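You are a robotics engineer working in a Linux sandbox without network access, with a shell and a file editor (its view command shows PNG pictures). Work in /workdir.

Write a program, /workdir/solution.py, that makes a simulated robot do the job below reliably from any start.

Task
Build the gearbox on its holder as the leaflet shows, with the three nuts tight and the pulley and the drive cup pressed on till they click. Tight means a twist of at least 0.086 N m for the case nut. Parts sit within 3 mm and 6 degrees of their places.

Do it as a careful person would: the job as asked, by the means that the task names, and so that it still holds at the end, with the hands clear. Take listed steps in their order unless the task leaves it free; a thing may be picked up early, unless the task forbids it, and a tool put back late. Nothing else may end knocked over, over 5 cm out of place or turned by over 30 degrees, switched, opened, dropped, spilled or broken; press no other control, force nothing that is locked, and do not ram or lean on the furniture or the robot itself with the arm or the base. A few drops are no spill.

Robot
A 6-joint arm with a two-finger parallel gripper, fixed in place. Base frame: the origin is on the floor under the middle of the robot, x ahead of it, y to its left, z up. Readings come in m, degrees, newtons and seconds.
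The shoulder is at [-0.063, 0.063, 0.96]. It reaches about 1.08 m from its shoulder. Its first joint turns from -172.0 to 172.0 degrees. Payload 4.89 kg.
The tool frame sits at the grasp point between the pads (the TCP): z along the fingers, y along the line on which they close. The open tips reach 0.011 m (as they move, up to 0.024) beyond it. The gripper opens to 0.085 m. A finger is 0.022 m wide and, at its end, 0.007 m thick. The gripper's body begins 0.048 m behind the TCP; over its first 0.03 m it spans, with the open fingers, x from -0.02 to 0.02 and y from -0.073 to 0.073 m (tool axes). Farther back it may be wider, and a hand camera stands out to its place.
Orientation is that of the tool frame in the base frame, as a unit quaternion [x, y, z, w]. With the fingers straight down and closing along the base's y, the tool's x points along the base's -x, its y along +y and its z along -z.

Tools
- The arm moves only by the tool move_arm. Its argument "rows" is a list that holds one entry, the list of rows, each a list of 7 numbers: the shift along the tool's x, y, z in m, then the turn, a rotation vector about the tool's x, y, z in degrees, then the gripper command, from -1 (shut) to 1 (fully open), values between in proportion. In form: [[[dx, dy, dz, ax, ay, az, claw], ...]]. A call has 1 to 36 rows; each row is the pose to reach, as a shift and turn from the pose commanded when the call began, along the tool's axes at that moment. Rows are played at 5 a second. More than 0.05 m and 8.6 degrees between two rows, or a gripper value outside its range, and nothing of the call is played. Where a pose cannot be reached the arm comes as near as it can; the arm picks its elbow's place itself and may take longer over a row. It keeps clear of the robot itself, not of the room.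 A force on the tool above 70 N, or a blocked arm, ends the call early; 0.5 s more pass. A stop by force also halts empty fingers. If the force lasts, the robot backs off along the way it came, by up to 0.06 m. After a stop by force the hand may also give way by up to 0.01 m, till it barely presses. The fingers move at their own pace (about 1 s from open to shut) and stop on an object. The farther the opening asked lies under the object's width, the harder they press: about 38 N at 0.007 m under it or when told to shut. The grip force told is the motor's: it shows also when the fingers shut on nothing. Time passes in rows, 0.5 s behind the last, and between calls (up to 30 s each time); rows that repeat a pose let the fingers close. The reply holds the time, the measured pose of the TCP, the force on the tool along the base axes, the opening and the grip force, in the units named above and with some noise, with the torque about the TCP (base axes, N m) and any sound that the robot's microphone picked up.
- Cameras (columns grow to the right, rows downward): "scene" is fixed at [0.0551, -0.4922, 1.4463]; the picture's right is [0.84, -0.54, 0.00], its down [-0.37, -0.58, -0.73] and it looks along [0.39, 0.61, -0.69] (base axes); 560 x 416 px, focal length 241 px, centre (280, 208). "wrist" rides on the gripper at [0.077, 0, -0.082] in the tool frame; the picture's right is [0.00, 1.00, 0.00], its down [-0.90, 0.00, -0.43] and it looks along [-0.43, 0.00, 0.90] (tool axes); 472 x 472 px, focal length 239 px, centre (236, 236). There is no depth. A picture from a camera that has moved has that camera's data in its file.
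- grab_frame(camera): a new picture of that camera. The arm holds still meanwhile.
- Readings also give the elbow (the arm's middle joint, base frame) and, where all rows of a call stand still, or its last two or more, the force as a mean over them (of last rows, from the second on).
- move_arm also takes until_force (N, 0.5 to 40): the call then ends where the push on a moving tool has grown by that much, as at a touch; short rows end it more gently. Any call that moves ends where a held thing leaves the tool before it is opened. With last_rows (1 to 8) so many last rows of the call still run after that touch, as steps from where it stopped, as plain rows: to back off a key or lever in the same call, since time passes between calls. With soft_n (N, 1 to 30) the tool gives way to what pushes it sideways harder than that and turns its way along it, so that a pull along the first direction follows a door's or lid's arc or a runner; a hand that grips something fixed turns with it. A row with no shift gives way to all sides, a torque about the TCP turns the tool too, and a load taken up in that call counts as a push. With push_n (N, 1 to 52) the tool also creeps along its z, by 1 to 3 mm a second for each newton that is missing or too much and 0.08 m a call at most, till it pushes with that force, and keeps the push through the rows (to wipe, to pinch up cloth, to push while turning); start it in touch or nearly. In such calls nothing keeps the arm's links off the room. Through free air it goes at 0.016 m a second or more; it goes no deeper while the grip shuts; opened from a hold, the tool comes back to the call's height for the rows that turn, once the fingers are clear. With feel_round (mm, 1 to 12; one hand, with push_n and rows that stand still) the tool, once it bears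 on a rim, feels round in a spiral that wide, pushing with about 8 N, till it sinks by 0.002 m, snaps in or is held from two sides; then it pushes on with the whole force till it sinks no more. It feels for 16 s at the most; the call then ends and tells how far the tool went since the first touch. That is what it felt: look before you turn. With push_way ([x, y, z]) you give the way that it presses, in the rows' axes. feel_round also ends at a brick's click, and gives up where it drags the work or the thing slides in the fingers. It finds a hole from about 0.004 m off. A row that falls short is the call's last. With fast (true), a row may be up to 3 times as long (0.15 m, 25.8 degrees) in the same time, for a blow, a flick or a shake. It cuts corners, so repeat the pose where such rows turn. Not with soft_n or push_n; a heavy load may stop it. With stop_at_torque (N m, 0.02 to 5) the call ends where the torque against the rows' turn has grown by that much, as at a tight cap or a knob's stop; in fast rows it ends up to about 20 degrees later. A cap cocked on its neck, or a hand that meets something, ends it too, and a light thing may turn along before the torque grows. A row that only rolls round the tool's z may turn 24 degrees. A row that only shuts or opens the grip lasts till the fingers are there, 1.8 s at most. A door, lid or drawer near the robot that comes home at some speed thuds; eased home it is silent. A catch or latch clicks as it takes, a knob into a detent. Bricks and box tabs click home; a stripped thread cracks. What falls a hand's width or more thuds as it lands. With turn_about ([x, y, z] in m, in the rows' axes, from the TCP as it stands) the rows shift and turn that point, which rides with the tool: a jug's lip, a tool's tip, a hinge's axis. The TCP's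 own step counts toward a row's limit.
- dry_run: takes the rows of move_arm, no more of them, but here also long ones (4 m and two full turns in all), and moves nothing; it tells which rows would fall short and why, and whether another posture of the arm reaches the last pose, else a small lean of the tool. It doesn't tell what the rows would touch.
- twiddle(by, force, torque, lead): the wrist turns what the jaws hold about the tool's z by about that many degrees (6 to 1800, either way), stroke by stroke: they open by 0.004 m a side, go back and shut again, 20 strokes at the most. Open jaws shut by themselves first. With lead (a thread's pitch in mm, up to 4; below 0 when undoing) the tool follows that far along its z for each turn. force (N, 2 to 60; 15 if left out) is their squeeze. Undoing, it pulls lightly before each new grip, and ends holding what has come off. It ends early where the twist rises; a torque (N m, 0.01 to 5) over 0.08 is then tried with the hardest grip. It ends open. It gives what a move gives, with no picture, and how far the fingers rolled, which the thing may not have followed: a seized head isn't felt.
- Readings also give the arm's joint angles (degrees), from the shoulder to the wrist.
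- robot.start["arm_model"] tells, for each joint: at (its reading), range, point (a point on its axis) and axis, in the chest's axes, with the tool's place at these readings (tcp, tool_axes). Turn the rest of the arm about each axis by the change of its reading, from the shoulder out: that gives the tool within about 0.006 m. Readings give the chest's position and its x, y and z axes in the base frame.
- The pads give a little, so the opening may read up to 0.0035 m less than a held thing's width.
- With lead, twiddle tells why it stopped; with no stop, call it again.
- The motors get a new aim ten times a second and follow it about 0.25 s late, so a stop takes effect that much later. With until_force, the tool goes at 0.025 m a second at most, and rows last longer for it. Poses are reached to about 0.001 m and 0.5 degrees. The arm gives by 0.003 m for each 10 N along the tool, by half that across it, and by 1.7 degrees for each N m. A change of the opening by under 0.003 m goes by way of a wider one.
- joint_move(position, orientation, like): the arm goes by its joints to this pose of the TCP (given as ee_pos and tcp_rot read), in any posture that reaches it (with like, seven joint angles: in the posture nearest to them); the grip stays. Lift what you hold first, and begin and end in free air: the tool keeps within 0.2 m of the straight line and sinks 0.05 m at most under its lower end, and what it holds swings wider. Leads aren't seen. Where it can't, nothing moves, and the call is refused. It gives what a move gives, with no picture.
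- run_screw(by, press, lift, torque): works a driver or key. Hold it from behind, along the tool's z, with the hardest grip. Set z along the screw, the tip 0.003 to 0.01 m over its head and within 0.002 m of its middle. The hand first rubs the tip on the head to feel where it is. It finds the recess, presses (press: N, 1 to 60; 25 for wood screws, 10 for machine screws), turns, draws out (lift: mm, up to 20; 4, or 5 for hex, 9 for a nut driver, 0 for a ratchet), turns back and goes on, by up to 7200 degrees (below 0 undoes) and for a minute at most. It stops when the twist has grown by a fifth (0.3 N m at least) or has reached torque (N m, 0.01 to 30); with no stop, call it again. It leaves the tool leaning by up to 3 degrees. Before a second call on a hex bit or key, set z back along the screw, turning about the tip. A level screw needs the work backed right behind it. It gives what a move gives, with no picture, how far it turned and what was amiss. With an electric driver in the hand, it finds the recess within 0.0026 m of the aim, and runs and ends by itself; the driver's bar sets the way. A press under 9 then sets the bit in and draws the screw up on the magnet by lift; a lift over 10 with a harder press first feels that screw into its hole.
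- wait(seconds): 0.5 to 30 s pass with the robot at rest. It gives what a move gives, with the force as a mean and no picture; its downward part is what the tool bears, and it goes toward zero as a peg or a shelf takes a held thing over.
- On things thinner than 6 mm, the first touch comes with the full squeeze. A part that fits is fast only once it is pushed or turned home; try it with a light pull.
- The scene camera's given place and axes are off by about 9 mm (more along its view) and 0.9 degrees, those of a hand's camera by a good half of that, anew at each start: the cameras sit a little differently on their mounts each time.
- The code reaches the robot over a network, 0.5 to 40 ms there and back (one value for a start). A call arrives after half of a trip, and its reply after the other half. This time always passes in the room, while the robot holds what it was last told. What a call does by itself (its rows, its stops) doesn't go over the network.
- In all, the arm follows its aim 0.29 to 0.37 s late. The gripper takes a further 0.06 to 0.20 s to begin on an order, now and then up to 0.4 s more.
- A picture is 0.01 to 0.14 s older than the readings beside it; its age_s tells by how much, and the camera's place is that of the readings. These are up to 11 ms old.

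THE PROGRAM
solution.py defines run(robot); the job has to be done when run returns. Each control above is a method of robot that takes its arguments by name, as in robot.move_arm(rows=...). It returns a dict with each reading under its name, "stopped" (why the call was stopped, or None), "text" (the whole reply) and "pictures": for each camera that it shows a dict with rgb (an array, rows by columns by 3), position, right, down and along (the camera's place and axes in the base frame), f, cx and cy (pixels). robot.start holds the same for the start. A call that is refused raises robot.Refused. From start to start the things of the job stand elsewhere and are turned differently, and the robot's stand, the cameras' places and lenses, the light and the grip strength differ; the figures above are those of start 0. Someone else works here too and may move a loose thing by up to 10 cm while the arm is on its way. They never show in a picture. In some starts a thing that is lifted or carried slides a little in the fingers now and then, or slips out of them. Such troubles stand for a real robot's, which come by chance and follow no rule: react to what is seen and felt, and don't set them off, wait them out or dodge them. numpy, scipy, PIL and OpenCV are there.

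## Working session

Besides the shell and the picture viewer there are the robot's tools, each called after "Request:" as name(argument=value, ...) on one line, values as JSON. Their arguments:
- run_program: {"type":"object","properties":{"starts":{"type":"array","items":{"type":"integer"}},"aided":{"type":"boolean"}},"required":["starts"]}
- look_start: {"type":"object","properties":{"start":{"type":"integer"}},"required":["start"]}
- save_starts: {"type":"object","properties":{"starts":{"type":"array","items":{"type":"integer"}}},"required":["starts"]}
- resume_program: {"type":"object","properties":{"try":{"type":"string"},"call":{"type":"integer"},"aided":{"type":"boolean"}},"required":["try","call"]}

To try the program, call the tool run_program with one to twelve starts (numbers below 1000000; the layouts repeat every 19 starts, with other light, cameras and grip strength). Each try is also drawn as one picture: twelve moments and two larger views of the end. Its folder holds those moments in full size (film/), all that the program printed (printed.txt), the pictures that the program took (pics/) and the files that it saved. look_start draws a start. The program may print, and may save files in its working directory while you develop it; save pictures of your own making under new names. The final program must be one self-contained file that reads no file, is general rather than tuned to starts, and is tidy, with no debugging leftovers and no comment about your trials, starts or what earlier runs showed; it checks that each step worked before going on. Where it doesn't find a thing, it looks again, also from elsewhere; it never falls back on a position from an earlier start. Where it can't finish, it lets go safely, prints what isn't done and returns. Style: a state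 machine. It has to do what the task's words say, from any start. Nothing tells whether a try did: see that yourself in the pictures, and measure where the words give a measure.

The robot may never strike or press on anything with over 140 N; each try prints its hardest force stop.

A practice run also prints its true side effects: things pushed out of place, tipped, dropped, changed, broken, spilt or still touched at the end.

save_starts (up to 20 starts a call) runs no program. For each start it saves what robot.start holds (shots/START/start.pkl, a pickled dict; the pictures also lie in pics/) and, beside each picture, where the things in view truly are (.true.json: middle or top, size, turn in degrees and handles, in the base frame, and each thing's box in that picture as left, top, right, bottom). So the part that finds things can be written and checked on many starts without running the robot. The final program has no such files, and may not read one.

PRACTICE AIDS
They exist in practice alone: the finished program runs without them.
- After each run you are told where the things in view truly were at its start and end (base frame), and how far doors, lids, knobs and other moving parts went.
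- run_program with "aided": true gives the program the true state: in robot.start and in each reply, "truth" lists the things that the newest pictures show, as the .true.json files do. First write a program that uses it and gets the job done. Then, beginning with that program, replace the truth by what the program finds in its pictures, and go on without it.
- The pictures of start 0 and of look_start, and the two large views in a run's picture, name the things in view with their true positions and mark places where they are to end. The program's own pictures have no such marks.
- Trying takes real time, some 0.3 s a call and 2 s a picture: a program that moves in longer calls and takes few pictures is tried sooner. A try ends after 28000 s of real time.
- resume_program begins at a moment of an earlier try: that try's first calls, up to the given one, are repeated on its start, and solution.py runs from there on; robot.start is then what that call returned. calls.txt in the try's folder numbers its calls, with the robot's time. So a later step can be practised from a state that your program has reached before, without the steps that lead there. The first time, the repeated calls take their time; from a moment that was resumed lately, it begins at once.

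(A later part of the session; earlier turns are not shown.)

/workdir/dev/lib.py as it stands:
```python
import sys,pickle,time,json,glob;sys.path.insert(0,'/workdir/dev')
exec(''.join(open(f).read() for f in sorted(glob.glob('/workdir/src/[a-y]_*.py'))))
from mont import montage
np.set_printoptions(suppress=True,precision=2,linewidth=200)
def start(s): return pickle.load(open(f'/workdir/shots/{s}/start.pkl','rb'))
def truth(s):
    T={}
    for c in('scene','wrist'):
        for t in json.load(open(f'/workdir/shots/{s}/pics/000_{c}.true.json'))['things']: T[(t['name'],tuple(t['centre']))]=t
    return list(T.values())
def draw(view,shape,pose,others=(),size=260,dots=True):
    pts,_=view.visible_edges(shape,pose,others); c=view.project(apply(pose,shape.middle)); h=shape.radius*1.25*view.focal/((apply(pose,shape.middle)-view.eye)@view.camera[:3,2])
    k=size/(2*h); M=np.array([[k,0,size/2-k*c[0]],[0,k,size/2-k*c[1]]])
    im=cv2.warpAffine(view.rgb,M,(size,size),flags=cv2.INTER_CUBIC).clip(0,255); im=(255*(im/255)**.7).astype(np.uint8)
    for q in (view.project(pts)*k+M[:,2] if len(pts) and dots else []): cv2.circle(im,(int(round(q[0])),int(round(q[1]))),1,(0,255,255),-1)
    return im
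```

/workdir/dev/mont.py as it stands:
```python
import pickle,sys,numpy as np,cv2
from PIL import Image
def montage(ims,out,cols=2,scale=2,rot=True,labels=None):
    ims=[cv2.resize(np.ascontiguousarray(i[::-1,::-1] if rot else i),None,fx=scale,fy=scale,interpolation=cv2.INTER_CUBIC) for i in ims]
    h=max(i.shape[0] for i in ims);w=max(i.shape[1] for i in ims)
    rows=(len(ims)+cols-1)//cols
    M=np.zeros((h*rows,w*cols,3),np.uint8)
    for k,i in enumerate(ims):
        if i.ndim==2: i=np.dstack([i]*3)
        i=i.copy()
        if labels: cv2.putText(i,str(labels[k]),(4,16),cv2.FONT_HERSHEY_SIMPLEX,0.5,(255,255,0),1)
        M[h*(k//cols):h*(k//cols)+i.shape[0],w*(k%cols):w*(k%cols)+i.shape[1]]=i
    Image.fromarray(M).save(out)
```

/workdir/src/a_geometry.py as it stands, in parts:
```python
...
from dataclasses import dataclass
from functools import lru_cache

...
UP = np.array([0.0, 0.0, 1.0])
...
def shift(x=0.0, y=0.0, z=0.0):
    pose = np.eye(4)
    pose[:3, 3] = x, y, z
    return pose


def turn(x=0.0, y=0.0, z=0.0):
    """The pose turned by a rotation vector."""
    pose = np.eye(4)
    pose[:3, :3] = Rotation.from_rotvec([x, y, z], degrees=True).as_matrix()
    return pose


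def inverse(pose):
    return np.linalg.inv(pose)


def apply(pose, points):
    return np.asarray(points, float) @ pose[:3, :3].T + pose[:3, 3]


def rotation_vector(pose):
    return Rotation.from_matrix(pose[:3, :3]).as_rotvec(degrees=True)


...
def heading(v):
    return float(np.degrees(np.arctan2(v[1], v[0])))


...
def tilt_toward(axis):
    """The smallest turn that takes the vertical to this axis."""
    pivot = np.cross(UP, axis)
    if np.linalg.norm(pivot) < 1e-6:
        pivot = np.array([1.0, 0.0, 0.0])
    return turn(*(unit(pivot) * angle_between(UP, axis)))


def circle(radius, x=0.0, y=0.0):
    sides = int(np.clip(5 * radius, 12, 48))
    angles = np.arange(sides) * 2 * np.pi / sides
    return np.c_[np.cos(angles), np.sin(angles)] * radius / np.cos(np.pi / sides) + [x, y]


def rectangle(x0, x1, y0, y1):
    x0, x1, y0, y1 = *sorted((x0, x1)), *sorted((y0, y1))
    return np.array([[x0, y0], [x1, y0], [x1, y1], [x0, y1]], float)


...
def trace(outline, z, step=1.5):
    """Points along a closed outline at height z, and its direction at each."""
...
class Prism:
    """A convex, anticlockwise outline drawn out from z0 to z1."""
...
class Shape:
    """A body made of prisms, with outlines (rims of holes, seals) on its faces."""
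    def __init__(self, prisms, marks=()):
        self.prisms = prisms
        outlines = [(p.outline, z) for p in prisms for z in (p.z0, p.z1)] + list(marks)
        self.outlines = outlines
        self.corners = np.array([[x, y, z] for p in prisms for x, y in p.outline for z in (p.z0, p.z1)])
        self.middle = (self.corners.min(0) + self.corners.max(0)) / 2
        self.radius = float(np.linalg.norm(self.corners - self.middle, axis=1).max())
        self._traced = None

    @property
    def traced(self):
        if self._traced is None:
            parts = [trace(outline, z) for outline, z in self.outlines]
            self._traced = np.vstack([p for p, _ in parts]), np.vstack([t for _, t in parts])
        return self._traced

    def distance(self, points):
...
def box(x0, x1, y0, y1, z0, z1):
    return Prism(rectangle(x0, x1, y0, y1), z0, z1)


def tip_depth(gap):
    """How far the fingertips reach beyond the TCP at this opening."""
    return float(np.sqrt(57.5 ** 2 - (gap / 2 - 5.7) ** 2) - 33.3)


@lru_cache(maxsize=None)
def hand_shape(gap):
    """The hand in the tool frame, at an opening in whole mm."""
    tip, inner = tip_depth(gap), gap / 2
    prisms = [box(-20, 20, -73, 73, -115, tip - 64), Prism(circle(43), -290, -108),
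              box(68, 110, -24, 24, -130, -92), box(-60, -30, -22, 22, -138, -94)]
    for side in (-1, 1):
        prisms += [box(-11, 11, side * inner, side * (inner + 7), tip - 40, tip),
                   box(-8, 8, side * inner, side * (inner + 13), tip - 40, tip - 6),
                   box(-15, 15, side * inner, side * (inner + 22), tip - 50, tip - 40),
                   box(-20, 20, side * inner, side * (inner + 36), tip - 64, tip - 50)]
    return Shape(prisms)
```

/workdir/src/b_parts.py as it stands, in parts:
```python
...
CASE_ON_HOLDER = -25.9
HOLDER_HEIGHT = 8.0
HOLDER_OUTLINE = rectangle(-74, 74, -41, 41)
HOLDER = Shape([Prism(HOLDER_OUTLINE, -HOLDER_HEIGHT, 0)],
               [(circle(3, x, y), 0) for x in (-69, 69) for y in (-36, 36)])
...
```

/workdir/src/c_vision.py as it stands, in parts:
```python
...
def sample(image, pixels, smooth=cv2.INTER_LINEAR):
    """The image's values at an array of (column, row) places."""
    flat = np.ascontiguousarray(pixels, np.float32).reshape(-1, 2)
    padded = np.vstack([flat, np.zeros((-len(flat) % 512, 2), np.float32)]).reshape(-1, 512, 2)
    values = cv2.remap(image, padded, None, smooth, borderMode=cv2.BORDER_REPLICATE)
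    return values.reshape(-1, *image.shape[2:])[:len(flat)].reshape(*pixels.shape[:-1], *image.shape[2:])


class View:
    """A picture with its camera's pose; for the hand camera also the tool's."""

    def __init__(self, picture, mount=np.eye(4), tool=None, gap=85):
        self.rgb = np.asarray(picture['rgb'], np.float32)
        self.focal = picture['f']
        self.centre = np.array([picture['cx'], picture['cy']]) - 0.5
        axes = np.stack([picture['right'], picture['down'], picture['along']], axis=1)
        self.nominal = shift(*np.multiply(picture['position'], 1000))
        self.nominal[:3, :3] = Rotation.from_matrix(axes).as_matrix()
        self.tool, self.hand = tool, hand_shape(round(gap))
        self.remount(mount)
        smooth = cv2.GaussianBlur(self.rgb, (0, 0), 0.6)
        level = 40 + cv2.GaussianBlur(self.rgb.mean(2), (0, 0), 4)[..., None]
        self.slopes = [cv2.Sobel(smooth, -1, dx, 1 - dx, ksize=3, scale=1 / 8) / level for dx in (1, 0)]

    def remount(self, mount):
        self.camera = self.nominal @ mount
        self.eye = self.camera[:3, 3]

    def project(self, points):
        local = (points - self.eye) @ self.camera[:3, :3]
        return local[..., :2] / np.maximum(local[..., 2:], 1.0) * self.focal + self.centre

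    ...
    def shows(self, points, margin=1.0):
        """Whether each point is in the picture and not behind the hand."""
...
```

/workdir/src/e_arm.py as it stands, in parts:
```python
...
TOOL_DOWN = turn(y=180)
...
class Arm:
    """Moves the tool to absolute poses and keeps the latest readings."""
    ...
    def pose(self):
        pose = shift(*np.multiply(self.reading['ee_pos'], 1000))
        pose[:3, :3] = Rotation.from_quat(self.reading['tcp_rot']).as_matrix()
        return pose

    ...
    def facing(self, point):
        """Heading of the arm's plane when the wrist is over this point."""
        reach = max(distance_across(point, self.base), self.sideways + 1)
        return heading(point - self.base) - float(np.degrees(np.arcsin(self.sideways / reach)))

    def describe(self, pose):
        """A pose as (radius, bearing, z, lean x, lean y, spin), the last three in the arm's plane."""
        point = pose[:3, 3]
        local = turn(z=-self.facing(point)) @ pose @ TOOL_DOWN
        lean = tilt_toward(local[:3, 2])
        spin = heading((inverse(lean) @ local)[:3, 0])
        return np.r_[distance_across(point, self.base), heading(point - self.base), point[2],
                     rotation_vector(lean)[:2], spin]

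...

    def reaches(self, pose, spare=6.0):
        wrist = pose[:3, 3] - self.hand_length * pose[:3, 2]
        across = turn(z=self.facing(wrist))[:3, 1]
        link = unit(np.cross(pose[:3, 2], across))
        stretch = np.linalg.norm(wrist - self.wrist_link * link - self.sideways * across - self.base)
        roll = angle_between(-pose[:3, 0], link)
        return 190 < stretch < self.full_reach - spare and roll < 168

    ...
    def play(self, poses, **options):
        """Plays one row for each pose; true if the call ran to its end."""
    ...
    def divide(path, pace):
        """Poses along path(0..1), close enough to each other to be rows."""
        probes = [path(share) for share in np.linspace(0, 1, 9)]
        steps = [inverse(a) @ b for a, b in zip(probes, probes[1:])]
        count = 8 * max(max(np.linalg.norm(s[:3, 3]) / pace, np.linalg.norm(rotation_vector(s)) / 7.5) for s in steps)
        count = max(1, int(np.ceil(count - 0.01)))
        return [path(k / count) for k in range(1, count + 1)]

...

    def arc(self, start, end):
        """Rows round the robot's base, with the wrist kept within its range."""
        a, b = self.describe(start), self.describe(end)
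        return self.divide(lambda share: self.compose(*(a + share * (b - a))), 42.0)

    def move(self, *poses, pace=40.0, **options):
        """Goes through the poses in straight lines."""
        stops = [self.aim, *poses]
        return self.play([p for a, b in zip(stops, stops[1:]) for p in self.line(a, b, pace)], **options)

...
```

View /tmp/a.png

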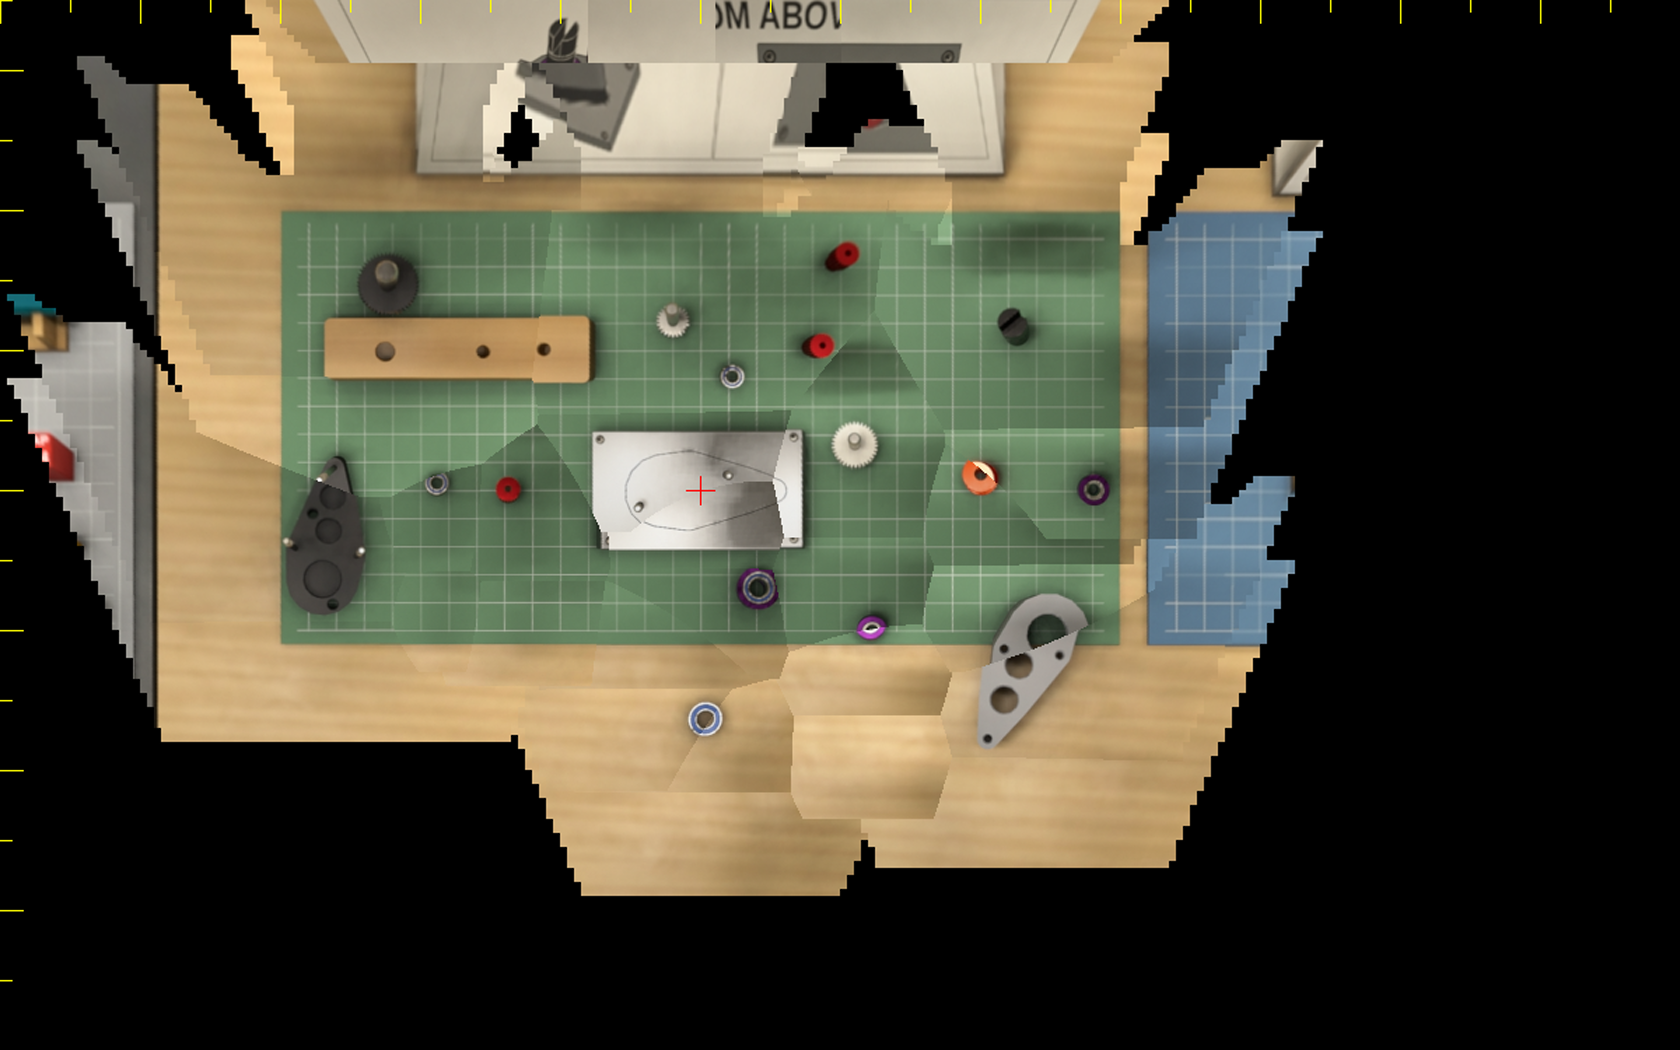

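```bash
cd /workdir && cat > src/d_bench.py <<'E'

# ---------------------------------------------------------------- the bench

def surface_colours(rgb):
    """How much each pixel looks like green mat, blue mat and wood, from 0 to 1."""
    r, g, b = np.moveaxis(rgb + 8, -1, 0)
    signs = (g - np.maximum(r, b)) / g - 0.03, (b - np.maximum(r * 1.15, g)) / b, (np.minimum(r, g * 1.1) - b) / r - 0.14
    return np.clip(np.stack(signs, -1) / 0.08, 0, 1).astype(np.float32)


def within(area, x, y, margin=0.0):
    x0, x1, y0, y1 = area
    return (x > x0 - margin) & (x < x1 + margin) & (y > y0 - margin) & (y < y1 + margin)


def bench_pattern(x, y):
    """What speaks for (+) and against (-) the bench at these places, for each surface colour."""
    holder, rack = within(HOLDER_AREA, x, y), within(RACK_AREA, x, y)
    green = within(GREEN_MAT, x, y) & ~holder & ~rack
    blue = within(BLUE_MAT, x, y)
    wood = within(TABLE, x, y) & (y < GREEN_MAT[3]) & ~green & ~blue & ~holder
    near = within(GREEN_MAT, x, y, 120)
    layers = 1.0 * green - 1.0 * (near & ~green), 0.3 * blue - 0.3 * (wood | green), 0.2 * wood - 0.5 * (green | blue)
    return np.stack(layers, -1).astype(np.float32)


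def level_grid(pose, half_x, half_y, step):
    """Points of a grid in the pose's xy plane, as an array of rows along its x."""
    x, y = np.meshgrid(*(np.arange(-(half // step), half // step + 1) * step for half in (half_x, half_y)))
    return apply(pose, np.stack([x, y, np.zeros_like(x)], -1))


def match_bench(views, around, reach, turns, step):
    """The holder's pose at which the bench's colours fit the pictures best, and the share that fits."""
    extent = 640
    points = level_grid(around, reach + extent, reach + extent, step)
    seen, count = np.zeros(points.shape, np.float32), np.zeros(points.shape[:2] + (1,), np.float32)
    for view in views:
        shown = view.shows(points)[..., None]
        seen += shown * sample(surface_colours(view.rgb), view.project(points - HOLDER_HEIGHT * UP))
        count += shown
    seen /= np.maximum(count, 1)
    results = []
    for angle in turns:
        x, y, _ = np.moveaxis(level_grid(turn(z=-angle), extent, extent, step), -1, 0)
        pattern = bench_pattern(x, y)
        scores = cv2.matchTemplate(seen, pattern, cv2.TM_CCORR) / pattern.clip(0).sum()
        row, column = np.unravel_index(scores.argmax(), scores.shape)
        place = (np.array([column, row]) - (len(scores) - 1) / 2) * step
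        results.append((around @ shift(*place) @ turn(z=angle), float(scores.max())))
    return max(results, key=lambda result: result[1])

E
python - <<'E'
import re
s=open('/workdir/src/b_parts.py').read()
s=s.replace("""HOLDER_HEIGHT = 8.0
HOLDER_OUTLINE = rectangle(-74, 74, -41, 41)
""","""
# The bench, as (x0, x1, y0, y1) from the middle of the holder's top; y points to the leaflet.
HOLDER_AREA = (-74, 74, -41, 41)
GREEN_MAT = (-300, 300, -110, 200)
BLUE_MAT = (320, 940, -110, 200)
RACK_AREA = (-265, -80, 80, 120)
TABLE = (-386, 1100, -400, 400)
USUAL_HOLDER_TOP = 750.0
HOLDER_HEIGHT = 8.0
HOLDER_OUTLINE = rectangle(*HOLDER_AREA)
""")
open('/workdir/src/b_parts.py','w').write(s)
s=open('/workdir/src/a_geometry.py').read()
s=s[:s.index('@lru_cache(maxsize=None)\ndef hand_shape')]+'''@lru_cache(maxsize=None)
def gripper_shape(gap):
    """The gripper in the tool frame, at an opening in whole mm."""
    tip, inner = tip_depth(gap), gap / 2
    prisms = [box(-20, 20, -73, 73, -115, tip - 64)]
    for side in (-1, 1):
        prisms += [box(-11, 11, side * inner, side * (inner + 7), tip - 40, tip),
                   box(-8, 8, side * inner, side * (inner + 13), tip - 40, tip - 6),
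                   box(-15, 15, side * inner, side * (inner + 22), tip - 50, tip - 40),
                   box(-20, 20, side * inner, side * (inner + 36), tip - 64, tip - 50)]
    return Shape(prisms)


@lru_cache(maxsize=None)
def hand_shape(gap):
    """The gripper with the wrist and the camera."""
    return Shape(gripper_shape(gap).prisms + [Prism(circle(43), -290, -108), box(68, 110, -24, 24, -130, -92),
                                              box(-60, -30, -22, 22, -138, -94)])

'''
open('/workdir/src/a_geometry.py','w').write(s)
s=open('/workdir/src/c_vision.py').read()
s=s.replace("tool, hand_shape(round(gap))","tool, gripper_shape(round(gap))")
open('/workdir/src/c_vision.py','w').write(s)
E
cat > dev/t_bench.py <<'E'
exec(open('/workdir/dev/lib.py').read())
import os
ims=[];H={}
for s in sorted(map(int,os.listdir('shots'))):
    S=start(s); t=time.time(); a=Arm(type('R',(),dict(start=S)))
    V=[View(S['pictures']['scene'])]
    B,sc=match_bench(V,shift(0,0,750),1100,np.arange(0,360,4),20)
    B,sc2=match_bench(V,B,50,np.arange(-4,4.1,1),8)
    w=View(S['pictures']['wrist'],tool=a.pose); H[s]=B
    print(s,B[:3,3],round(heading(B[:3,0]),1),round(sc,2),round(sc2,2),round(time.time()-t,1),'base',apply(inverse(B),a.base),'tcp',apply(inverse(B),a.pose[:3,3]))
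    v=V[0]; im=sample(v.rgb,v.project(level_grid(B@shift(0,0,-8),480,350,2.5)))[::-1].astype(np.uint8).copy()
    for A in(HOLDER_AREA,GREEN_MAT,RACK_AREA): cv2.rectangle(im,(int(192+A[0]/2.5),int(140-A[2]/2.5)),(int(192+A[1]/2.5),int(140-A[3]/2.5)),(255,0,255))
    for t in truth(s):
        p=apply(inverse(B),np.multiply(t['centre'],1000)); cv2.circle(im,(int(192+p[0]/2.5),int(140-p[1]/2.5)),2,(0,255,255),-1)
    ims.append(im)
montage(ims[:20],'/tmp/a.png',5,1,rot=False,labels=list(H))
pickle.dump(H,open('/tmp/H.pkl','wb'))
P=np.array([apply(inverse(H[s]),np.multiply(t['centre'],1000)) for s in H for t in truth(s) if t['name'] in('case nut','top shaft') or any(k in t['name'] for k in('bearing','gear case','idler','differ','belt p','drive cup'))])
print(len(P),P.min(0),P.max(0),np.percentile(P,[2,98],axis=0))
E
python dev/t_bench.py
```

```text
0 [580. 320. 750.] -91.0 0.79 0.82 4.6 base [ 329.12 -514.23  210.1 ] tcp [-170.83 -417.85  316.7 ]
1 [571.73 287.72 750.  ] -90.0 0.76 0.79 3.5 base [ 287.62 -511.63  210.  ] tcp [-158.58 -142.23  267.9 ]
2 [ 387.72 -688.27  750.  ] -91.0 0.66 0.7 2.6 base [-682.35 -339.68  210.  ] tcp [-228.67  -25.41  236.3 ]
3 [668.   340.28 750.  ] -89.0 0.77 0.85 2.8 base [ 329.81 -613.94  209.8 ] tcp [ 163.59 -138.17  315.2 ]
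4 [667.44 196.27 750.  ] -90.0 0.73 0.77 2.8 base [ 196.37 -607.44  209.9 ] tcp [-371.23 -395.54  334.1 ]
5 [600. 300. 750.] -89.0 0.84 0.87 2.8 base [ 290.63 -545.16  210.1 ] tcp [270.83 -63.74 295.6 ]
6 [620. 320. 750.] -90.0 0.77 0.8 2.8 base [ 320.  -560.   209.9] tcp [ -95.7 -334.9  317.8]
7 [ 371.31 -680.2   750.  ] -135.0 0.59 0.66 2.7 base [-260.77 -701.03  210.  ] tcp [-193.95 -137.54  309.2 ]
8 [591.73 307.72 750.  ] -89.0 0.78 0.86 2.7 base [ 298.48 -537.32  210.1 ] tcp [ 397.81 -106.68  327.5 ]
9 [612.   379.72 750.  ] -89.0 0.79 0.86 2.7 base [ 369.83 -558.54  209.9 ] tcp [-110.18 -331.43  334.9 ]
10 [660. 400. 750.] -89.0 0.81 0.84 2.4 base [ 389.47 -606.89  210.  ] tcp [ 310.59 -111.94  327.4 ]
11 [ 420.2  -628.69  750.  ] -136.0 0.74 0.8 2.5 base [-177.69 -702.67  209.7 ] tcp [ 474.98 -263.91  278.  ]
12 [571.73 207.72 750.  ] -90.0 0.69 0.71 2.4 base [ 207.62 -511.73  210.  ] tcp [-187.28 -146.33  313.5 ]
13 [680. 360. 750.] -90.0 0.67 0.69 2.5 base [ 360.  -620.2  210. ] tcp [ -61.1 -532.7  293.6]
14 [ 371.31 -660.2   750.  ] -135.0 0.61 0.64 2.5 base [-246.77 -686.89  209.9 ] tcp [-342.44 -252.8   328.2 ]
15 [740.  60. 750.] -44.0 0.77 0.8 3.0 base [-447.4 -515.6  210. ] tcp [-250.18  -51.01  243.  ]
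16 [631.73 272.28 750.  ] -90.0 0.78 0.84 2.6 base [ 272.18 -571.63  209.9 ] tcp [ -26.22 -306.03  273.7 ]
17 [692.   360.28 750.  ] -91.0 0.81 0.86 2.4 base [ 371.35 -625.62  210.1 ] tcp [370.06 -41.35 290.6 ]
18 [354.05 574.65 750.  ] -46.0 0.68 0.72 2.3 base [ 209.03 -610.64  209.9 ] tcp [351.03 -75.77 262.2 ]
264 [-348.71 -259.47   -7.  ] [352.89 258.66  23.  ] [[-284.6  -210.01   -7.  ]
 [ 282.61  179.32   15.  ]]
```

View /tmp/a.png

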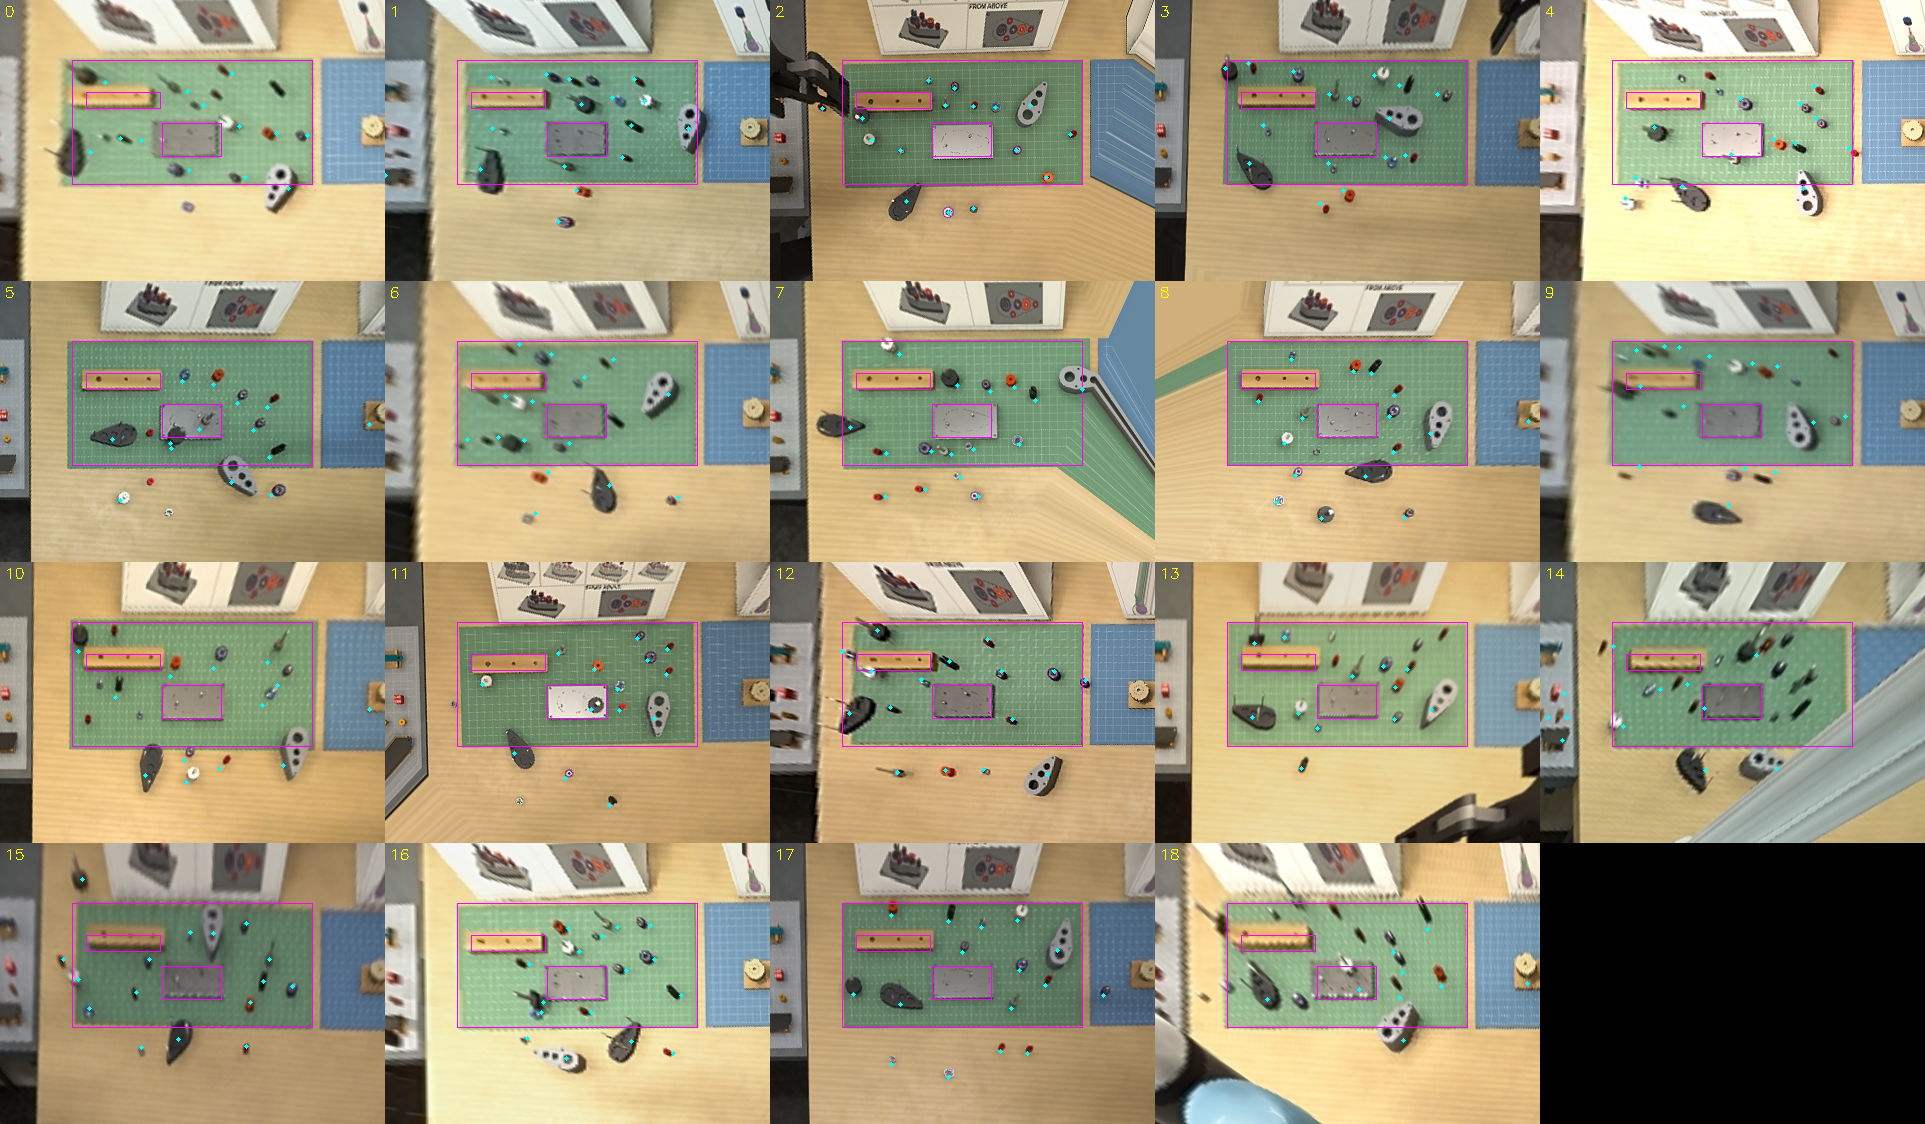

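```bash
cd /workdir && python - <<'E'
s=open('src/c_vision.py').read()
s=s.replace('''    """A picture with its camera's pose; for the hand camera also the tool's."""
''','''    """A picture with its camera's pose. The hand camera's is reckoned from the TCP, through the mount."""
''')
s=s.replace("""        self.nominal = shift(*np.multiply(picture['position'], 1000))
""","""        self.nominal = shift(*(np.multiply(picture['position'], 1000) if tool is None else tool[:3, 3]))
""")
s=s.replace("""        self.remount(mount)
        smooth = cv2.GaussianBlur(self.rgb, (0, 0), 0.6)
        level = 40 + cv2.GaussianBlur(self.rgb.mean(2), (0, 0), 4)[..., None]
        self.slopes = [cv2.Sobel(smooth, -1, dx, 1 - dx, ksize=3, scale=1 / 8) / level for dx in (1, 0)]
""","""        self.remount(mount)

    @cached_property
    def slopes(self):
        smooth = cv2.GaussianBlur(self.rgb, (0, 0), 0.6)
        level = 40 + cv2.GaussianBlur(self.rgb.mean(2), (0, 0), 4)[..., None]
        return [cv2.Sobel(smooth, -1, dx, 1 - dx, ksize=3, scale=1 / 8) / level for dx in (1, 0)]
""")
open('src/c_vision.py','w').write(s)
s=open('src/a_geometry.py').read()
s=s.replace("import lru_cache","import cached_property, lru_cache")
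s=s.replace("""        self._traced = None

    @property
    def traced(self):
        if self._traced is None:
            parts = [trace(outline, z) for outline, z in self.outlines]
            self._traced = np.vstack([p for p, _ in parts]), np.vstack([t for _, t in parts])
        return self._traced
""","""
    @cached_property
    def traced(self):
        parts = [trace(outline, z) for outline, z in self.outlines]
        return np.vstack([p for p, _ in parts]), np.vstack([t for _, t in parts])
""")
open('src/a_geometry.py','w').write(s)
s=open('src/e_arm.py').read()
a=s.index("    def describe(self, pose):"); b=s.index("    def reaches(")
s=s[:a]+'''    def pointing(self, point, spin=0.0, pitch=0.0):
        """The tool at a point. At spin 0 the camera is on the robot's side; pitch lowers the camera."""
        return shift(*point) @ turn(z=self.facing(point) + spin) @ turn(y=-pitch) @ TOOL_DOWN

    def attitude(self, pose):
        """The tool's lean (x, y) and spin, measured from the arm's plane."""
        local = turn(z=-self.facing(pose[:3, 3])) @ pose @ TOOL_DOWN
        lean = tilt_toward(local[:3, 2])
        return np.r_[rotation_vector(lean)[:2], heading((inverse(lean) @ local)[:3, 0])]

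'''+s[b:]
a=s.index("    def arc(self"); b=s.index("    def move(")
s=s[:a]+'''    def crossing(self, start, end):
        """The way between two poses, as a function of 0..1, that keeps the wrist within its range."""
        a, b = (np.r_[pose[:3, 3], self.attitude(pose)] for pose in (start, end))

        def path(share):
            *point, lean_x, lean_y, spin = a + share * (b - a)
            return shift(*point) @ turn(z=self.facing(np.array(point))) @ turn(lean_x, lean_y) @ turn(z=spin) @ TOOL_DOWN
        return path

'''+s[b:]
open('src/e_arm.py','w').write(s)
E
cat > dev/collect.py <<'E'

import pickle
def run(robot):
    arm=Arm(robot); log=[]
    pic=robot.start['pictures']['wrist']; v=View(pic,tool=arm.pose)
    mount=shift(*apply(inverse(v.nominal),np.multiply(pic['position'],1000)))
    lens=apply(inverse(arm.pose),np.multiply(pic['position'],1000))
    def look(tag):
        o=robot.grab_frame(camera='wrist'); log.append(dict(tag=tag,pic=o['pictures']['wrist'],tool=arm.pose,gap=arm.width,truth=o.get('truth')))
        return View(o['pictures']['wrist'],mount,arm.pose,arm.width)
    def go(p):
        r=arm.divide(arm.crossing(arm.aim,p),45); arm.play(r+[p])
        e=np.linalg.norm(arm.pose[:3,3]-p[:3,3])
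        if e>2 or arm.reading['stopped']: print('short',e,arm.reading['stopped'])
    def viewpoint(target,dist,spin=0,ray=10):
        for pitch in range(0,50,5):
            T=arm.pointing(target,spin,pitch)@shift(*-(lens+dist*turn(y=-ray)[:3,2]))
            c=apply(inverse(B)@T,hand_shape(85).corners)
            clear=(c[:,2]>75).all() and (c[:,2]+8>(c[:,1]-227)*1.38+35).all()
            if arm.reaches(T,15) and clear: return T
    V=[View(robot.start['pictures']['scene'])]
    B,sc=match_bench(V,shift(0,0,750),1100,np.arange(0,360,4),20)
    B,sc=match_bench(V,B,50,np.arange(-4,4.1,1),8)
    go(viewpoint(B[:3,3],330)); v=look('overview')
    B,sc=match_bench([v],B,48,np.arange(-4,4.1,1),4); print(B[:3,3],heading(B[:3,0]),sc)
    for spin,d in((-70,170),(-145,190),(0,170),(145,190),(70,170)):
        go(viewpoint(B[:3,3],d,spin)); look('cal')
    for i,y in enumerate((-230,-85,60,205)):
        for x in (-290,-95,95,290)[::(-1)**i]:
            T=viewpoint(apply(B,[x,y,-8]),230)
            if T is None: T=viewpoint(apply(B,[x,y,-8]),330)
            if T is None: print('none',x,y); continue
            go(T); look('survey')
    pickle.dump(dict(log=log,B=B,mount=mount,start={k:v for k,v in robot.start.items()}),open('log.pkl','wb'))
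E
cat src/[a-y]_*.py dev/collect.py > solution.py
```

```text
(no output)
```

Request:
run_program(starts=[0,2,5,11,13,15], aided=true)

```text
start 0: the program ran to its end; ended at 59 s after 44 calls; force stops 0; side effects: none; picture: runs/011_start0/film.png
truly, at the start (base frame, m): lower gear case middle [0.552, 0.575, 0.762], turned -7.0 degrees; upper gear case middle [0.454, 0.082, 0.752], turned 157.0 degrees; differential gear middle [0.727, 0.533, 0.765], turned 99.0 degrees; large bearing carrier middle [0.504, 0.327, 0.748], turned -11.0 degrees; small ball bearing middle [0.587, 0.498, 0.745], turned -140.0 degrees; idler gear middle [0.612, 0.2, 0.758], turned -97.0 degrees; small bearing carrier middle [0.585, 0.032, 0.748], turned -143.0 degrees; small ball bearing middle [0.665, 0.289, 0.745], turned -96.0 degrees; top shaft middle [0.701, 0.329, 0.765], turned 70.0 degrees; small bearing carrier middle [0.485, 0.188, 0.748], turned -20.0 degrees; case nut middle [0.58, 0.447, 0.75], turned 145.0 degrees; case nut middle [0.745, 0.216, 0.75], turned 55.0 degrees; belt pulley middle [0.592, 0.109, 0.748], turned 20.0 degrees
truly, at the end (base frame, m): lower gear case middle [0.552, 0.575, 0.762], turned -7.0 degrees; upper gear case middle [0.454, 0.082, 0.752], turned 157.0 degrees; differential gear middle [0.727, 0.533, 0.765], turned 99.0 degrees; idler gear middle [0.612, 0.2, 0.758], turned -97.0 degrees; bumper plate middle [0.703, 0.79, 0.756], turned -90.0 degrees; leaflet middle [0.896, 0.303, 0.873], turned -90.0 degrees; narrow foam wheel middle [0.75, 0.895, 0.767], turned 180.0 degrees; pod plate middle [0.482, 0.77, 0.755], turned -90.0 degrees; speed controller middle [0.599, 0.895, 0.754], turned -90.0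 degrees; brushless motor middle [0.479, 0.872, 0.762], turned -90.0 degrees
[583.85977153 311.93140881 750.        ] -90.99999999999999 0.5261253714561462
short 2.026558023591671 None

start 2: the program ran to its end; ended at 58 s after 44 calls; force stops 0; side effects: none; picture: runs/011_start2/film.png
truly, at the start (base frame, m): lower gear case middle [0.237, -0.546, 0.762], turned -39.0 degrees; upper gear case middle [0.47, -0.861, 0.753], turned -30.0 degrees; large ball bearing middle [0.468, -0.773, 0.745], turned -79.0 degrees; differential gear middle [0.446, -0.441, 0.764], turned 50.0 degrees; large bearing carrier middle [0.208, -0.651, 0.746], turned 15.0 degrees; small ball bearing middle [0.364, -0.535, 0.745], turned -112.0 degrees; idler gear middle [0.39, -0.461, 0.758], turned -8.0 degrees; small bearing carrier middle [0.518, -0.671, 0.748], turned 154.0 degrees; small ball bearing middle [0.537, -0.608, 0.745], turned 126.0 degrees; top shaft middle [0.474, -0.648, 0.765], turned 5.0 degrees; small bearing carrier middle [0.36, -0.823, 0.748], turned 157.0 degrees; case nut middle [0.473, -0.341, 0.748], turned -44.0 degrees; case nut middle [0.471, -0.719, 0.75], turned 125.0 degrees; case nut middle [0.397, -0.96, 0.75], turned -130.0 degrees; belt pulley middle [0.291, -0.898, 0.748], turned -174.0 degrees; drive cup middle [0.215, -0.714, 0.753], turned 157.0 degrees
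truly, at the end (base frame, m): lower gear case middle [0.237, -0.546, 0.762], turned -39.0 degrees; upper gear case middle [0.47, -0.861, 0.753], turned -30.0 degrees; large ball bearing middle [0.468, -0.773, 0.745], turned -79.0 degrees; differential gear middle [0.446, -0.441, 0.764], turned 50.0 degrees; large bearing carrier middle [0.208, -0.651, 0.746], turned 15.0 degrees; idler gear middle [0.39, -0.461, 0.758], turned -8.0 degrees; small bearing carrier middle [0.518, -0.671, 0.748], turned 154.0 degrees; small ball bearing middle [0.537, -0.608, 0.745], turned 126.0 degrees; top shaft middle [0.474, -0.648, 0.765], turned 5.0 degrees; small bearing carrier middle [0.36, -0.823, 0.748], turned 157.0 degrees; case nut middle [0.473, -0.341, 0.748], turned -44.0 degrees; case nut middle [0.471, -0.719, 0.75], turned 125.0 degrees; case nut middle [0.397, -0.96, 0.75], turned -130.0 degrees; belt pulley middle [0.291, -0.898, 0.748], turned -174.0 degrees; drive cup middle [0.215, -0.714, 0.753], turned 157.0 degrees; bumper plate middle [0.503, -0.21, 0.756], turned -90.0 degrees
[ 387.85554989 -680.27554103  750.        ] -90.99999999999999 0.4771164357662201
short 2.5458740716860917 None
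short 2.909963533949915 None
short 3.957915908298863 None
short 2.191798962212175 None
short 2.4185731157838855 None
short 2.3033533514567903 None
short 2.6731777413702553 None
short 2.7985691167115667 None
short 2.478109759394022 None
short 3.2641293387620003 None

start 5: the program ran to its end; ended at 57 s after 44 calls; force stops 0; side effects: none; picture: runs/011_start5/film.png
truly, at the start (base frame, m): lower gear case middle [0.55, 0.498, 0.762], turned 94.0 degrees; upper gear case middle [0.447, 0.198, 0.752], turned -138.0 degrees; large ball bearing middle [0.698, 0.325, 0.745], turned 42.0 degrees; differential gear middle [0.543, 0.352, 0.773], turned 47.0 degrees; large bearing carrier middle [0.417, 0.098, 0.746], turned -61.0 degrees; idler gear middle [0.398, 0.475, 0.756], turned 117.0 degrees; small bearing carrier middle [0.578, 0.146, 0.748], turned 125.0 degrees; small ball bearing middle [0.53, 0.35, 0.745], turned 73.0 degrees; top shaft middle [0.579, 0.282, 0.773], turned 45.0 degrees; small bearing carrier middle [0.646, 0.188, 0.748], turned -100.0 degrees; case nut middle [0.637, 0.112, 0.75], turned 109.0 degrees; belt pulley middle [0.693, 0.247, 0.748], turned 88.0 degrees; drive cup middle [0.513, 0.105, 0.755], turned -13.0 degrees; stripped gear middle [0.598, -0.145, 0.759], turned -90.0 degrees; foam wheel middle [0.583, -0.31, 0.826], turned -90.0 degrees; new gear middle [0.583, -0.31, 0.796], turned -90.0 degrees
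truly, at the end (base frame, m): lower gear case middle [0.55, 0.498, 0.762], turned 94.0 degrees; upper gear case middle [0.447, 0.198, 0.752], turned -138.0 degrees; differential gear middle [0.543, 0.352, 0.773], turned 47.0 degrees; idler gear middle [0.398, 0.475, 0.756], turned 117.0 degrees; top shaft middle [0.579, 0.282, 0.773], turned 45.0 degrees; belt pulley middle [0.693, 0.247, 0.748], turned 88.0 degrees; drive cup middle [0.513, 0.105, 0.755], turned -13.0 degrees; bumper plate middle [0.703, 0.79, 0.756], turned -90.0 degrees; lap transponder middle [0.599, 0.765, 0.749], turned -90.0 degrees; leaflet middle [0.896, 0.318, 0.873], turned -91.0 degrees; narrow foam wheel middle [0.75, 0.895, 0.767], turned -180.0 degrees; thumb nut middle [0.541, 0.756, 0.75], turned -90.0 degrees; cooling fan middle [0.599, 0.828, 0.747], turned -90.0 degrees; wide foam wheel middle [0.672, 0.895, 0.767], turned -180.0 degrees; thumb nut middle [0.541, 0.804, 0.75], turned -90.0 degrees; pod plate middle [0.482, 0.77, 0.755], turned -90.0 degrees
short 3.673433506370038 None
[579.79361722 311.64912421 750.        ] -88.99999999999999 0.5544517040252686
short 4.36614667696532 None
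short 2.133311385677717 None
short 3.85593411777222 None
short 3.1040521011750126 None
short 3.7671624420522805 None
short 2.3702238736570327 None
short 3.945865236312691 None
short 3.1101503878521854 None
short 2.0726192037569766 None
short 4.342403432008752 None
short 5.62292694058103 None

start 11: the program ran to its end; ended at 58 s after 44 calls; force stops 0; side effects: none; picture: runs/011_start11/film.png
truly, at the start (base frame, m): lower gear case middle [0.444, -0.428, 0.762], turned -16.0 degrees; upper gear case middle [0.252, -0.733, 0.753], turned 133.0 degrees; large ball bearing middle [0.369, -0.722, 0.745], turned -59.0 degrees; differential gear middle [0.38, -0.641, 0.773], turned 79.0 degrees; large bearing carrier middle [0.364, -0.826, 0.748], turned 86.0 degrees; idler gear middle [0.621, -0.496, 0.758], turned 122.0 degrees; small bearing carrier middle [0.309, -0.471, 0.746], turned -150.0 degrees; top shaft middle [0.537, -0.683, 0.765], turned -18.0 degrees; small bearing carrier middle [0.421, -0.848, 0.748], turned 157.0 degrees; case nut middle [0.348, -0.88, 0.75], turned -123.0 degrees; case nut middle [0.306, -0.834, 0.75], turned 162.0 degrees; case nut middle [0.329, -0.687, 0.75], turned 80.0 degrees; belt pulley middle [0.446, -0.718, 0.748], turned 83.0 degrees; drive cup middle [0.182, -0.498, 0.753], turned -110.0 degrees; foam wheel middle [-0.019, -1.056, 0.826], turned -135.0 degrees; new gear middle [-0.019, -1.056, 0.796], turned -135.0 degrees
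truly, at the end (base frame, m): lower gear case middle [0.444, -0.428, 0.762], turned -16.0 degrees; upper gear case middle [0.252, -0.733, 0.753], turned 133.0 degrees; large ball bearing middle [0.369, -0.722, 0.745], turned -59.0 degrees; differential gear middle [0.38, -0.641, 0.773], turned 79.0 degrees; large bearing carrier middle [0.364, -0.826, 0.748], turned 86.0 degrees; small bearing carrier middle [0.309, -0.471, 0.746], turned -150.0 degrees; top shaft middle [0.537, -0.683, 0.765], turned -18.0 degrees; belt pulley middle [0.446, -0.718, 0.748], turned 83.0 degrees; drive cup middle [0.182, -0.498, 0.753], turned -110.0 degrees; bumper plate middle [0.844, -0.363, 0.756], turned -135.0 degrees; lap transponder middle [0.752, -0.307, 0.749], turned -135.0 degrees; leaflet middle [0.622, -0.841, 0.873], turned -135.0 degrees; narrow foam wheel middle [0.951, -0.322, 0.767], turned 135.0 degrees; thumb nut middle [0.705, -0.272, 0.75], turned -135.0 degrees; cooling fan middle [0.797, -0.263, 0.747], turned -135.0 degrees; wide foam wheel middle [0.896, -0.267, 0.767], turned 135.0 degrees
short 2.2100517168015146 None
[ 423.17353636 -620.25338847  750.        ] -136.0 0.5301132202148438
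short 2.1445280268070475 None
short 2.552728717579644 None
short 4.221631217918693 None
short 3.685936550282582 None
short 6.461900601721334 None
short 2.669388745140856 None
short 3.9957777156588126 None
short 5.312628359334199 None
short 4.203698686246791 None
short 4.688888359235473 None
short 4.9181933249275005 None
short 4.258086029368416 None
short 2.172922371099582 None
short 2.6696288402290214 None

start 13: the program ran to its end; ended at 58 s after 44 calls; force stops 0; side effects: none; picture: runs/011_start13/film.png
truly, at the start (base frame, m): lower gear case middle [0.642, 0.596, 0.762], turned 74.0 degrees; upper gear case middle [0.662, 0.148, 0.753], turned 149.0 degrees; large ball bearing middle [0.842, 0.516, 0.745], turned 58.0 degrees; differential gear middle [0.827, 0.591, 0.764], turned -30.0 degrees; large bearing carrier middle [0.768, 0.27, 0.748], turned -64.0 degrees; small ball bearing middle [0.613, 0.435, 0.745], turned 105.0 degrees; idler gear middle [0.652, 0.482, 0.758], turned 34.0 degrees; small bearing carrier middle [0.637, 0.241, 0.748], turned 82.0 degrees; top shaft middle [0.744, 0.346, 0.765], turned 161.0 degrees; case nut middle [0.761, 0.208, 0.75], turned 148.0 degrees; belt pulley middle [0.717, 0.239, 0.748], turned -12.0 degrees; drive cup middle [0.514, 0.474, 0.753], turned -54.0 degrees
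truly, at the end (base frame, m): lower gear case middle [0.642, 0.596, 0.762], turned 74.0 degrees; upper gear case middle [0.662, 0.148, 0.753], turned 149.0 degrees; large ball bearing middle [0.842, 0.516, 0.745], turned 58.0 degrees; differential gear middle [0.827, 0.591, 0.764], turned -30.0 degrees; large bearing carrier middle [0.768, 0.27, 0.748], turned -64.0 degrees; idler gear middle [0.652, 0.482, 0.758], turned 34.0 degrees; small bearing carrier middle [0.637, 0.241, 0.748], turned 82.0 degrees; top shaft middle [0.744, 0.346, 0.765], turned 161.0 degrees; belt pulley middle [0.717, 0.239, 0.748], turned -12.0 degrees; drive cup middle [0.514, 0.474, 0.753], turned -54.0 degrees; bumper plate middle [0.803, 0.84, 0.756], turned -90.0 degrees; lap transponder middle [0.699, 0.815, 0.749], turned -90.0 degrees; leaflet middle [0.999, 0.375, 0.873], turned -89.0 degrees; thumb nut middle [0.641, 0.806, 0.75], turned -90.0 degrees; cooling fan middle [0.699, 0.878, 0.747], turned -90.0 degrees; thumb nut middle [0.641, 0.854, 0.75], turned -90.0 degrees
[688. 356. 750.] -89.99999999999999 0.49221256375312805
short 3.045645324630778 None
short 4.985791359576817 None
short 2.6195829378452364 None
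short 2.0989391971764055 None
short 2.510525703510119 None
short 2.68194263111319 None
short 4.71671061828923 None
short 2.6584204452095057 None
short 4.552124310710124 None
short 4.387476848556573 None

start 15: the program ran to its end; ended at 59 s after 44 calls; force stops 0; side effects: none; picture: runs/011_start15/film.png
truly, at the start (base frame, m): lower gear case middle [0.617, -0.018, 0.762], turned -160.0 degrees; upper gear case middle [0.865, 0.113, 0.753], turned -136.0 degrees; large ball bearing middle [0.512, 0.191, 0.745], turned 82.0 degrees; differential gear middle [0.723, 0.436, 0.763], turned -157.0 degrees; large bearing carrier middle [0.915, -0.122, 0.748], turned -75.0 degrees; small ball bearing middle [0.538, 0.031, 0.743], turned -36.0 degrees; idler gear middle [0.541, 0.264, 0.758], turned -139.0 degrees; small bearing carrier middle [0.703, 0.176, 0.748], turned 171.0 degrees; small ball bearing middle [0.825, 0.155, 0.745], turned 60.0 degrees; top shaft middle [0.921, -0.033, 0.765], turned 137.0 degrees; small bearing carrier middle [0.941, 0.073, 0.748], turned -84.0 degrees; case nut middle [0.55, 0.326, 0.748], turned 42.0 degrees; case nut middle [0.623, 0.14, 0.75], turned 38.0 degrees; case nut middle [0.728, -0.149, 0.748], turned 69.0 degrees; belt pulley middle [0.812, -0.077, 0.748], turned 94.0 degrees; drive cup middle [0.87, -0.062, 0.755], turned 10.0 degrees
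truly, at the end (base frame, m): lower gear case middle [0.617, -0.018, 0.762], turned -160.0 degrees; upper gear case middle [0.865, 0.113, 0.753], turned -136.0 degrees; differential gear middle [0.723, 0.436, 0.763], turned -157.0 degrees; large bearing carrier middle [0.915, -0.122, 0.748], turned -75.0 degrees; idler gear middle [0.541, 0.264, 0.758], turned -139.0 degrees; top shaft middle [0.921, -0.033, 0.765], turned 137.0 degrees; belt pulley middle [0.812, -0.077, 0.748], turned 94.0 degrees; drive cup middle [0.87, -0.062, 0.755], turned 10.0 degrees; bumper plate middle [0.504, 0.49, 0.756], turned -45.0 degrees; leaflet middle [0.975, 0.282, 0.873], turned -45.0 degrees; narrow foam wheel middle [0.463, 0.597, 0.767], turned -135.0 degrees; cooling fan middle [0.404, 0.443, 0.747], turned -45.0 degrees; wide foam wheel middle [0.408, 0.542, 0.767], turned -135.0 degrees; speed controller middle [0.356, 0.491, 0.754], turned -45.0 degrees; pod plate middle [0.362, 0.32, 0.755], turned -45.0 degrees
short 2.5570316063273024 None
[754.09061885  63.07481064 750.        ] -44.00000000000002 0.5351331830024719
short 2.9038714775930363 None
short 2.4722716828791644 None
short 2.450611136368764 None
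short 4.078224084010331 None
short 2.4850372825649005 None
short 2.185731414115047 None
short 2.917840785163135 None
short 3.8891205762027625 None
short 2.429604576134566 None
short 5.451455104616846 None
short 3.318414366365642 None
short 5.9218017269382734 None
short 2.8902158391245365 None
short 2.701449462869949 None
short 3.248567585431184 None
short 3.3978821893508293 None
short 3.761831892577544 None
short 5.169999629474806 None
```

```bash
cd /workdir; ls runs; tail runs/01[1-9]*/printed.txt
```

```text
002_start1
003_start0
004_start0
005_start0
006_start0
007_start0
008_start0
009_start0
010_start0
011_start0
011_start11
011_start13
011_start15
011_start2
011_start5
==> runs/011_start0/printed.txt <==
[583.85977153 311.93140881 750.        ] -90.99999999999999 0.5261253714561462
short 2.026558023591671 None

==> runs/011_start11/printed.txt <==
short 6.461900601721334 None
short 2.669388745140856 None
short 3.9957777156588126 None
short 5.312628359334199 None
short 4.203698686246791 None
short 4.688888359235473 None
short 4.9181933249275005 None
short 4.258086029368416 None
short 2.172922371099582 None
short 2.6696288402290214 None

==> runs/011_start13/printed.txt <==
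short 3.045645324630778 None
short 4.985791359576817 None
short 2.6195829378452364 None
short 2.0989391971764055 None
short 2.510525703510119 None
short 2.68194263111319 None
short 4.71671061828923 None
short 2.6584204452095057 None
short 4.552124310710124 None
short 4.387476848556573 None

==> runs/011_start15/printed.txt <==
short 2.429604576134566 None
short 5.451455104616846 None
short 3.318414366365642 None
short 5.9218017269382734 None
short 2.8902158391245365 None
short 2.701449462869949 None
short 3.248567585431184 None
short 3.3978821893508293 None
short 3.761831892577544 None
short 5.169999629474806 None

==> runs/011_start2/printed.txt <==
short 2.5458740716860917 None
short 2.909963533949915 None
short 3.957915908298863 None
short 2.191798962212175 None
short 2.4185731157838855 None
short 2.3033533514567903 None
short 2.6731777413702553 None
short 2.7985691167115667 None
short 2.478109759394022 None
short 3.2641293387620003 None

==> runs/011_start5/printed.txt <==
short 2.133311385677717 None
short 3.85593411777222 None
short 3.1040521011750126 None
short 3.7671624420522805 None
short 2.3702238736570327 None
short 3.945865236312691 None
short 3.1101503878521854 None
short 2.0726192037569766 None
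short 4.342403432008752 None
short 5.62292694058103 None
```

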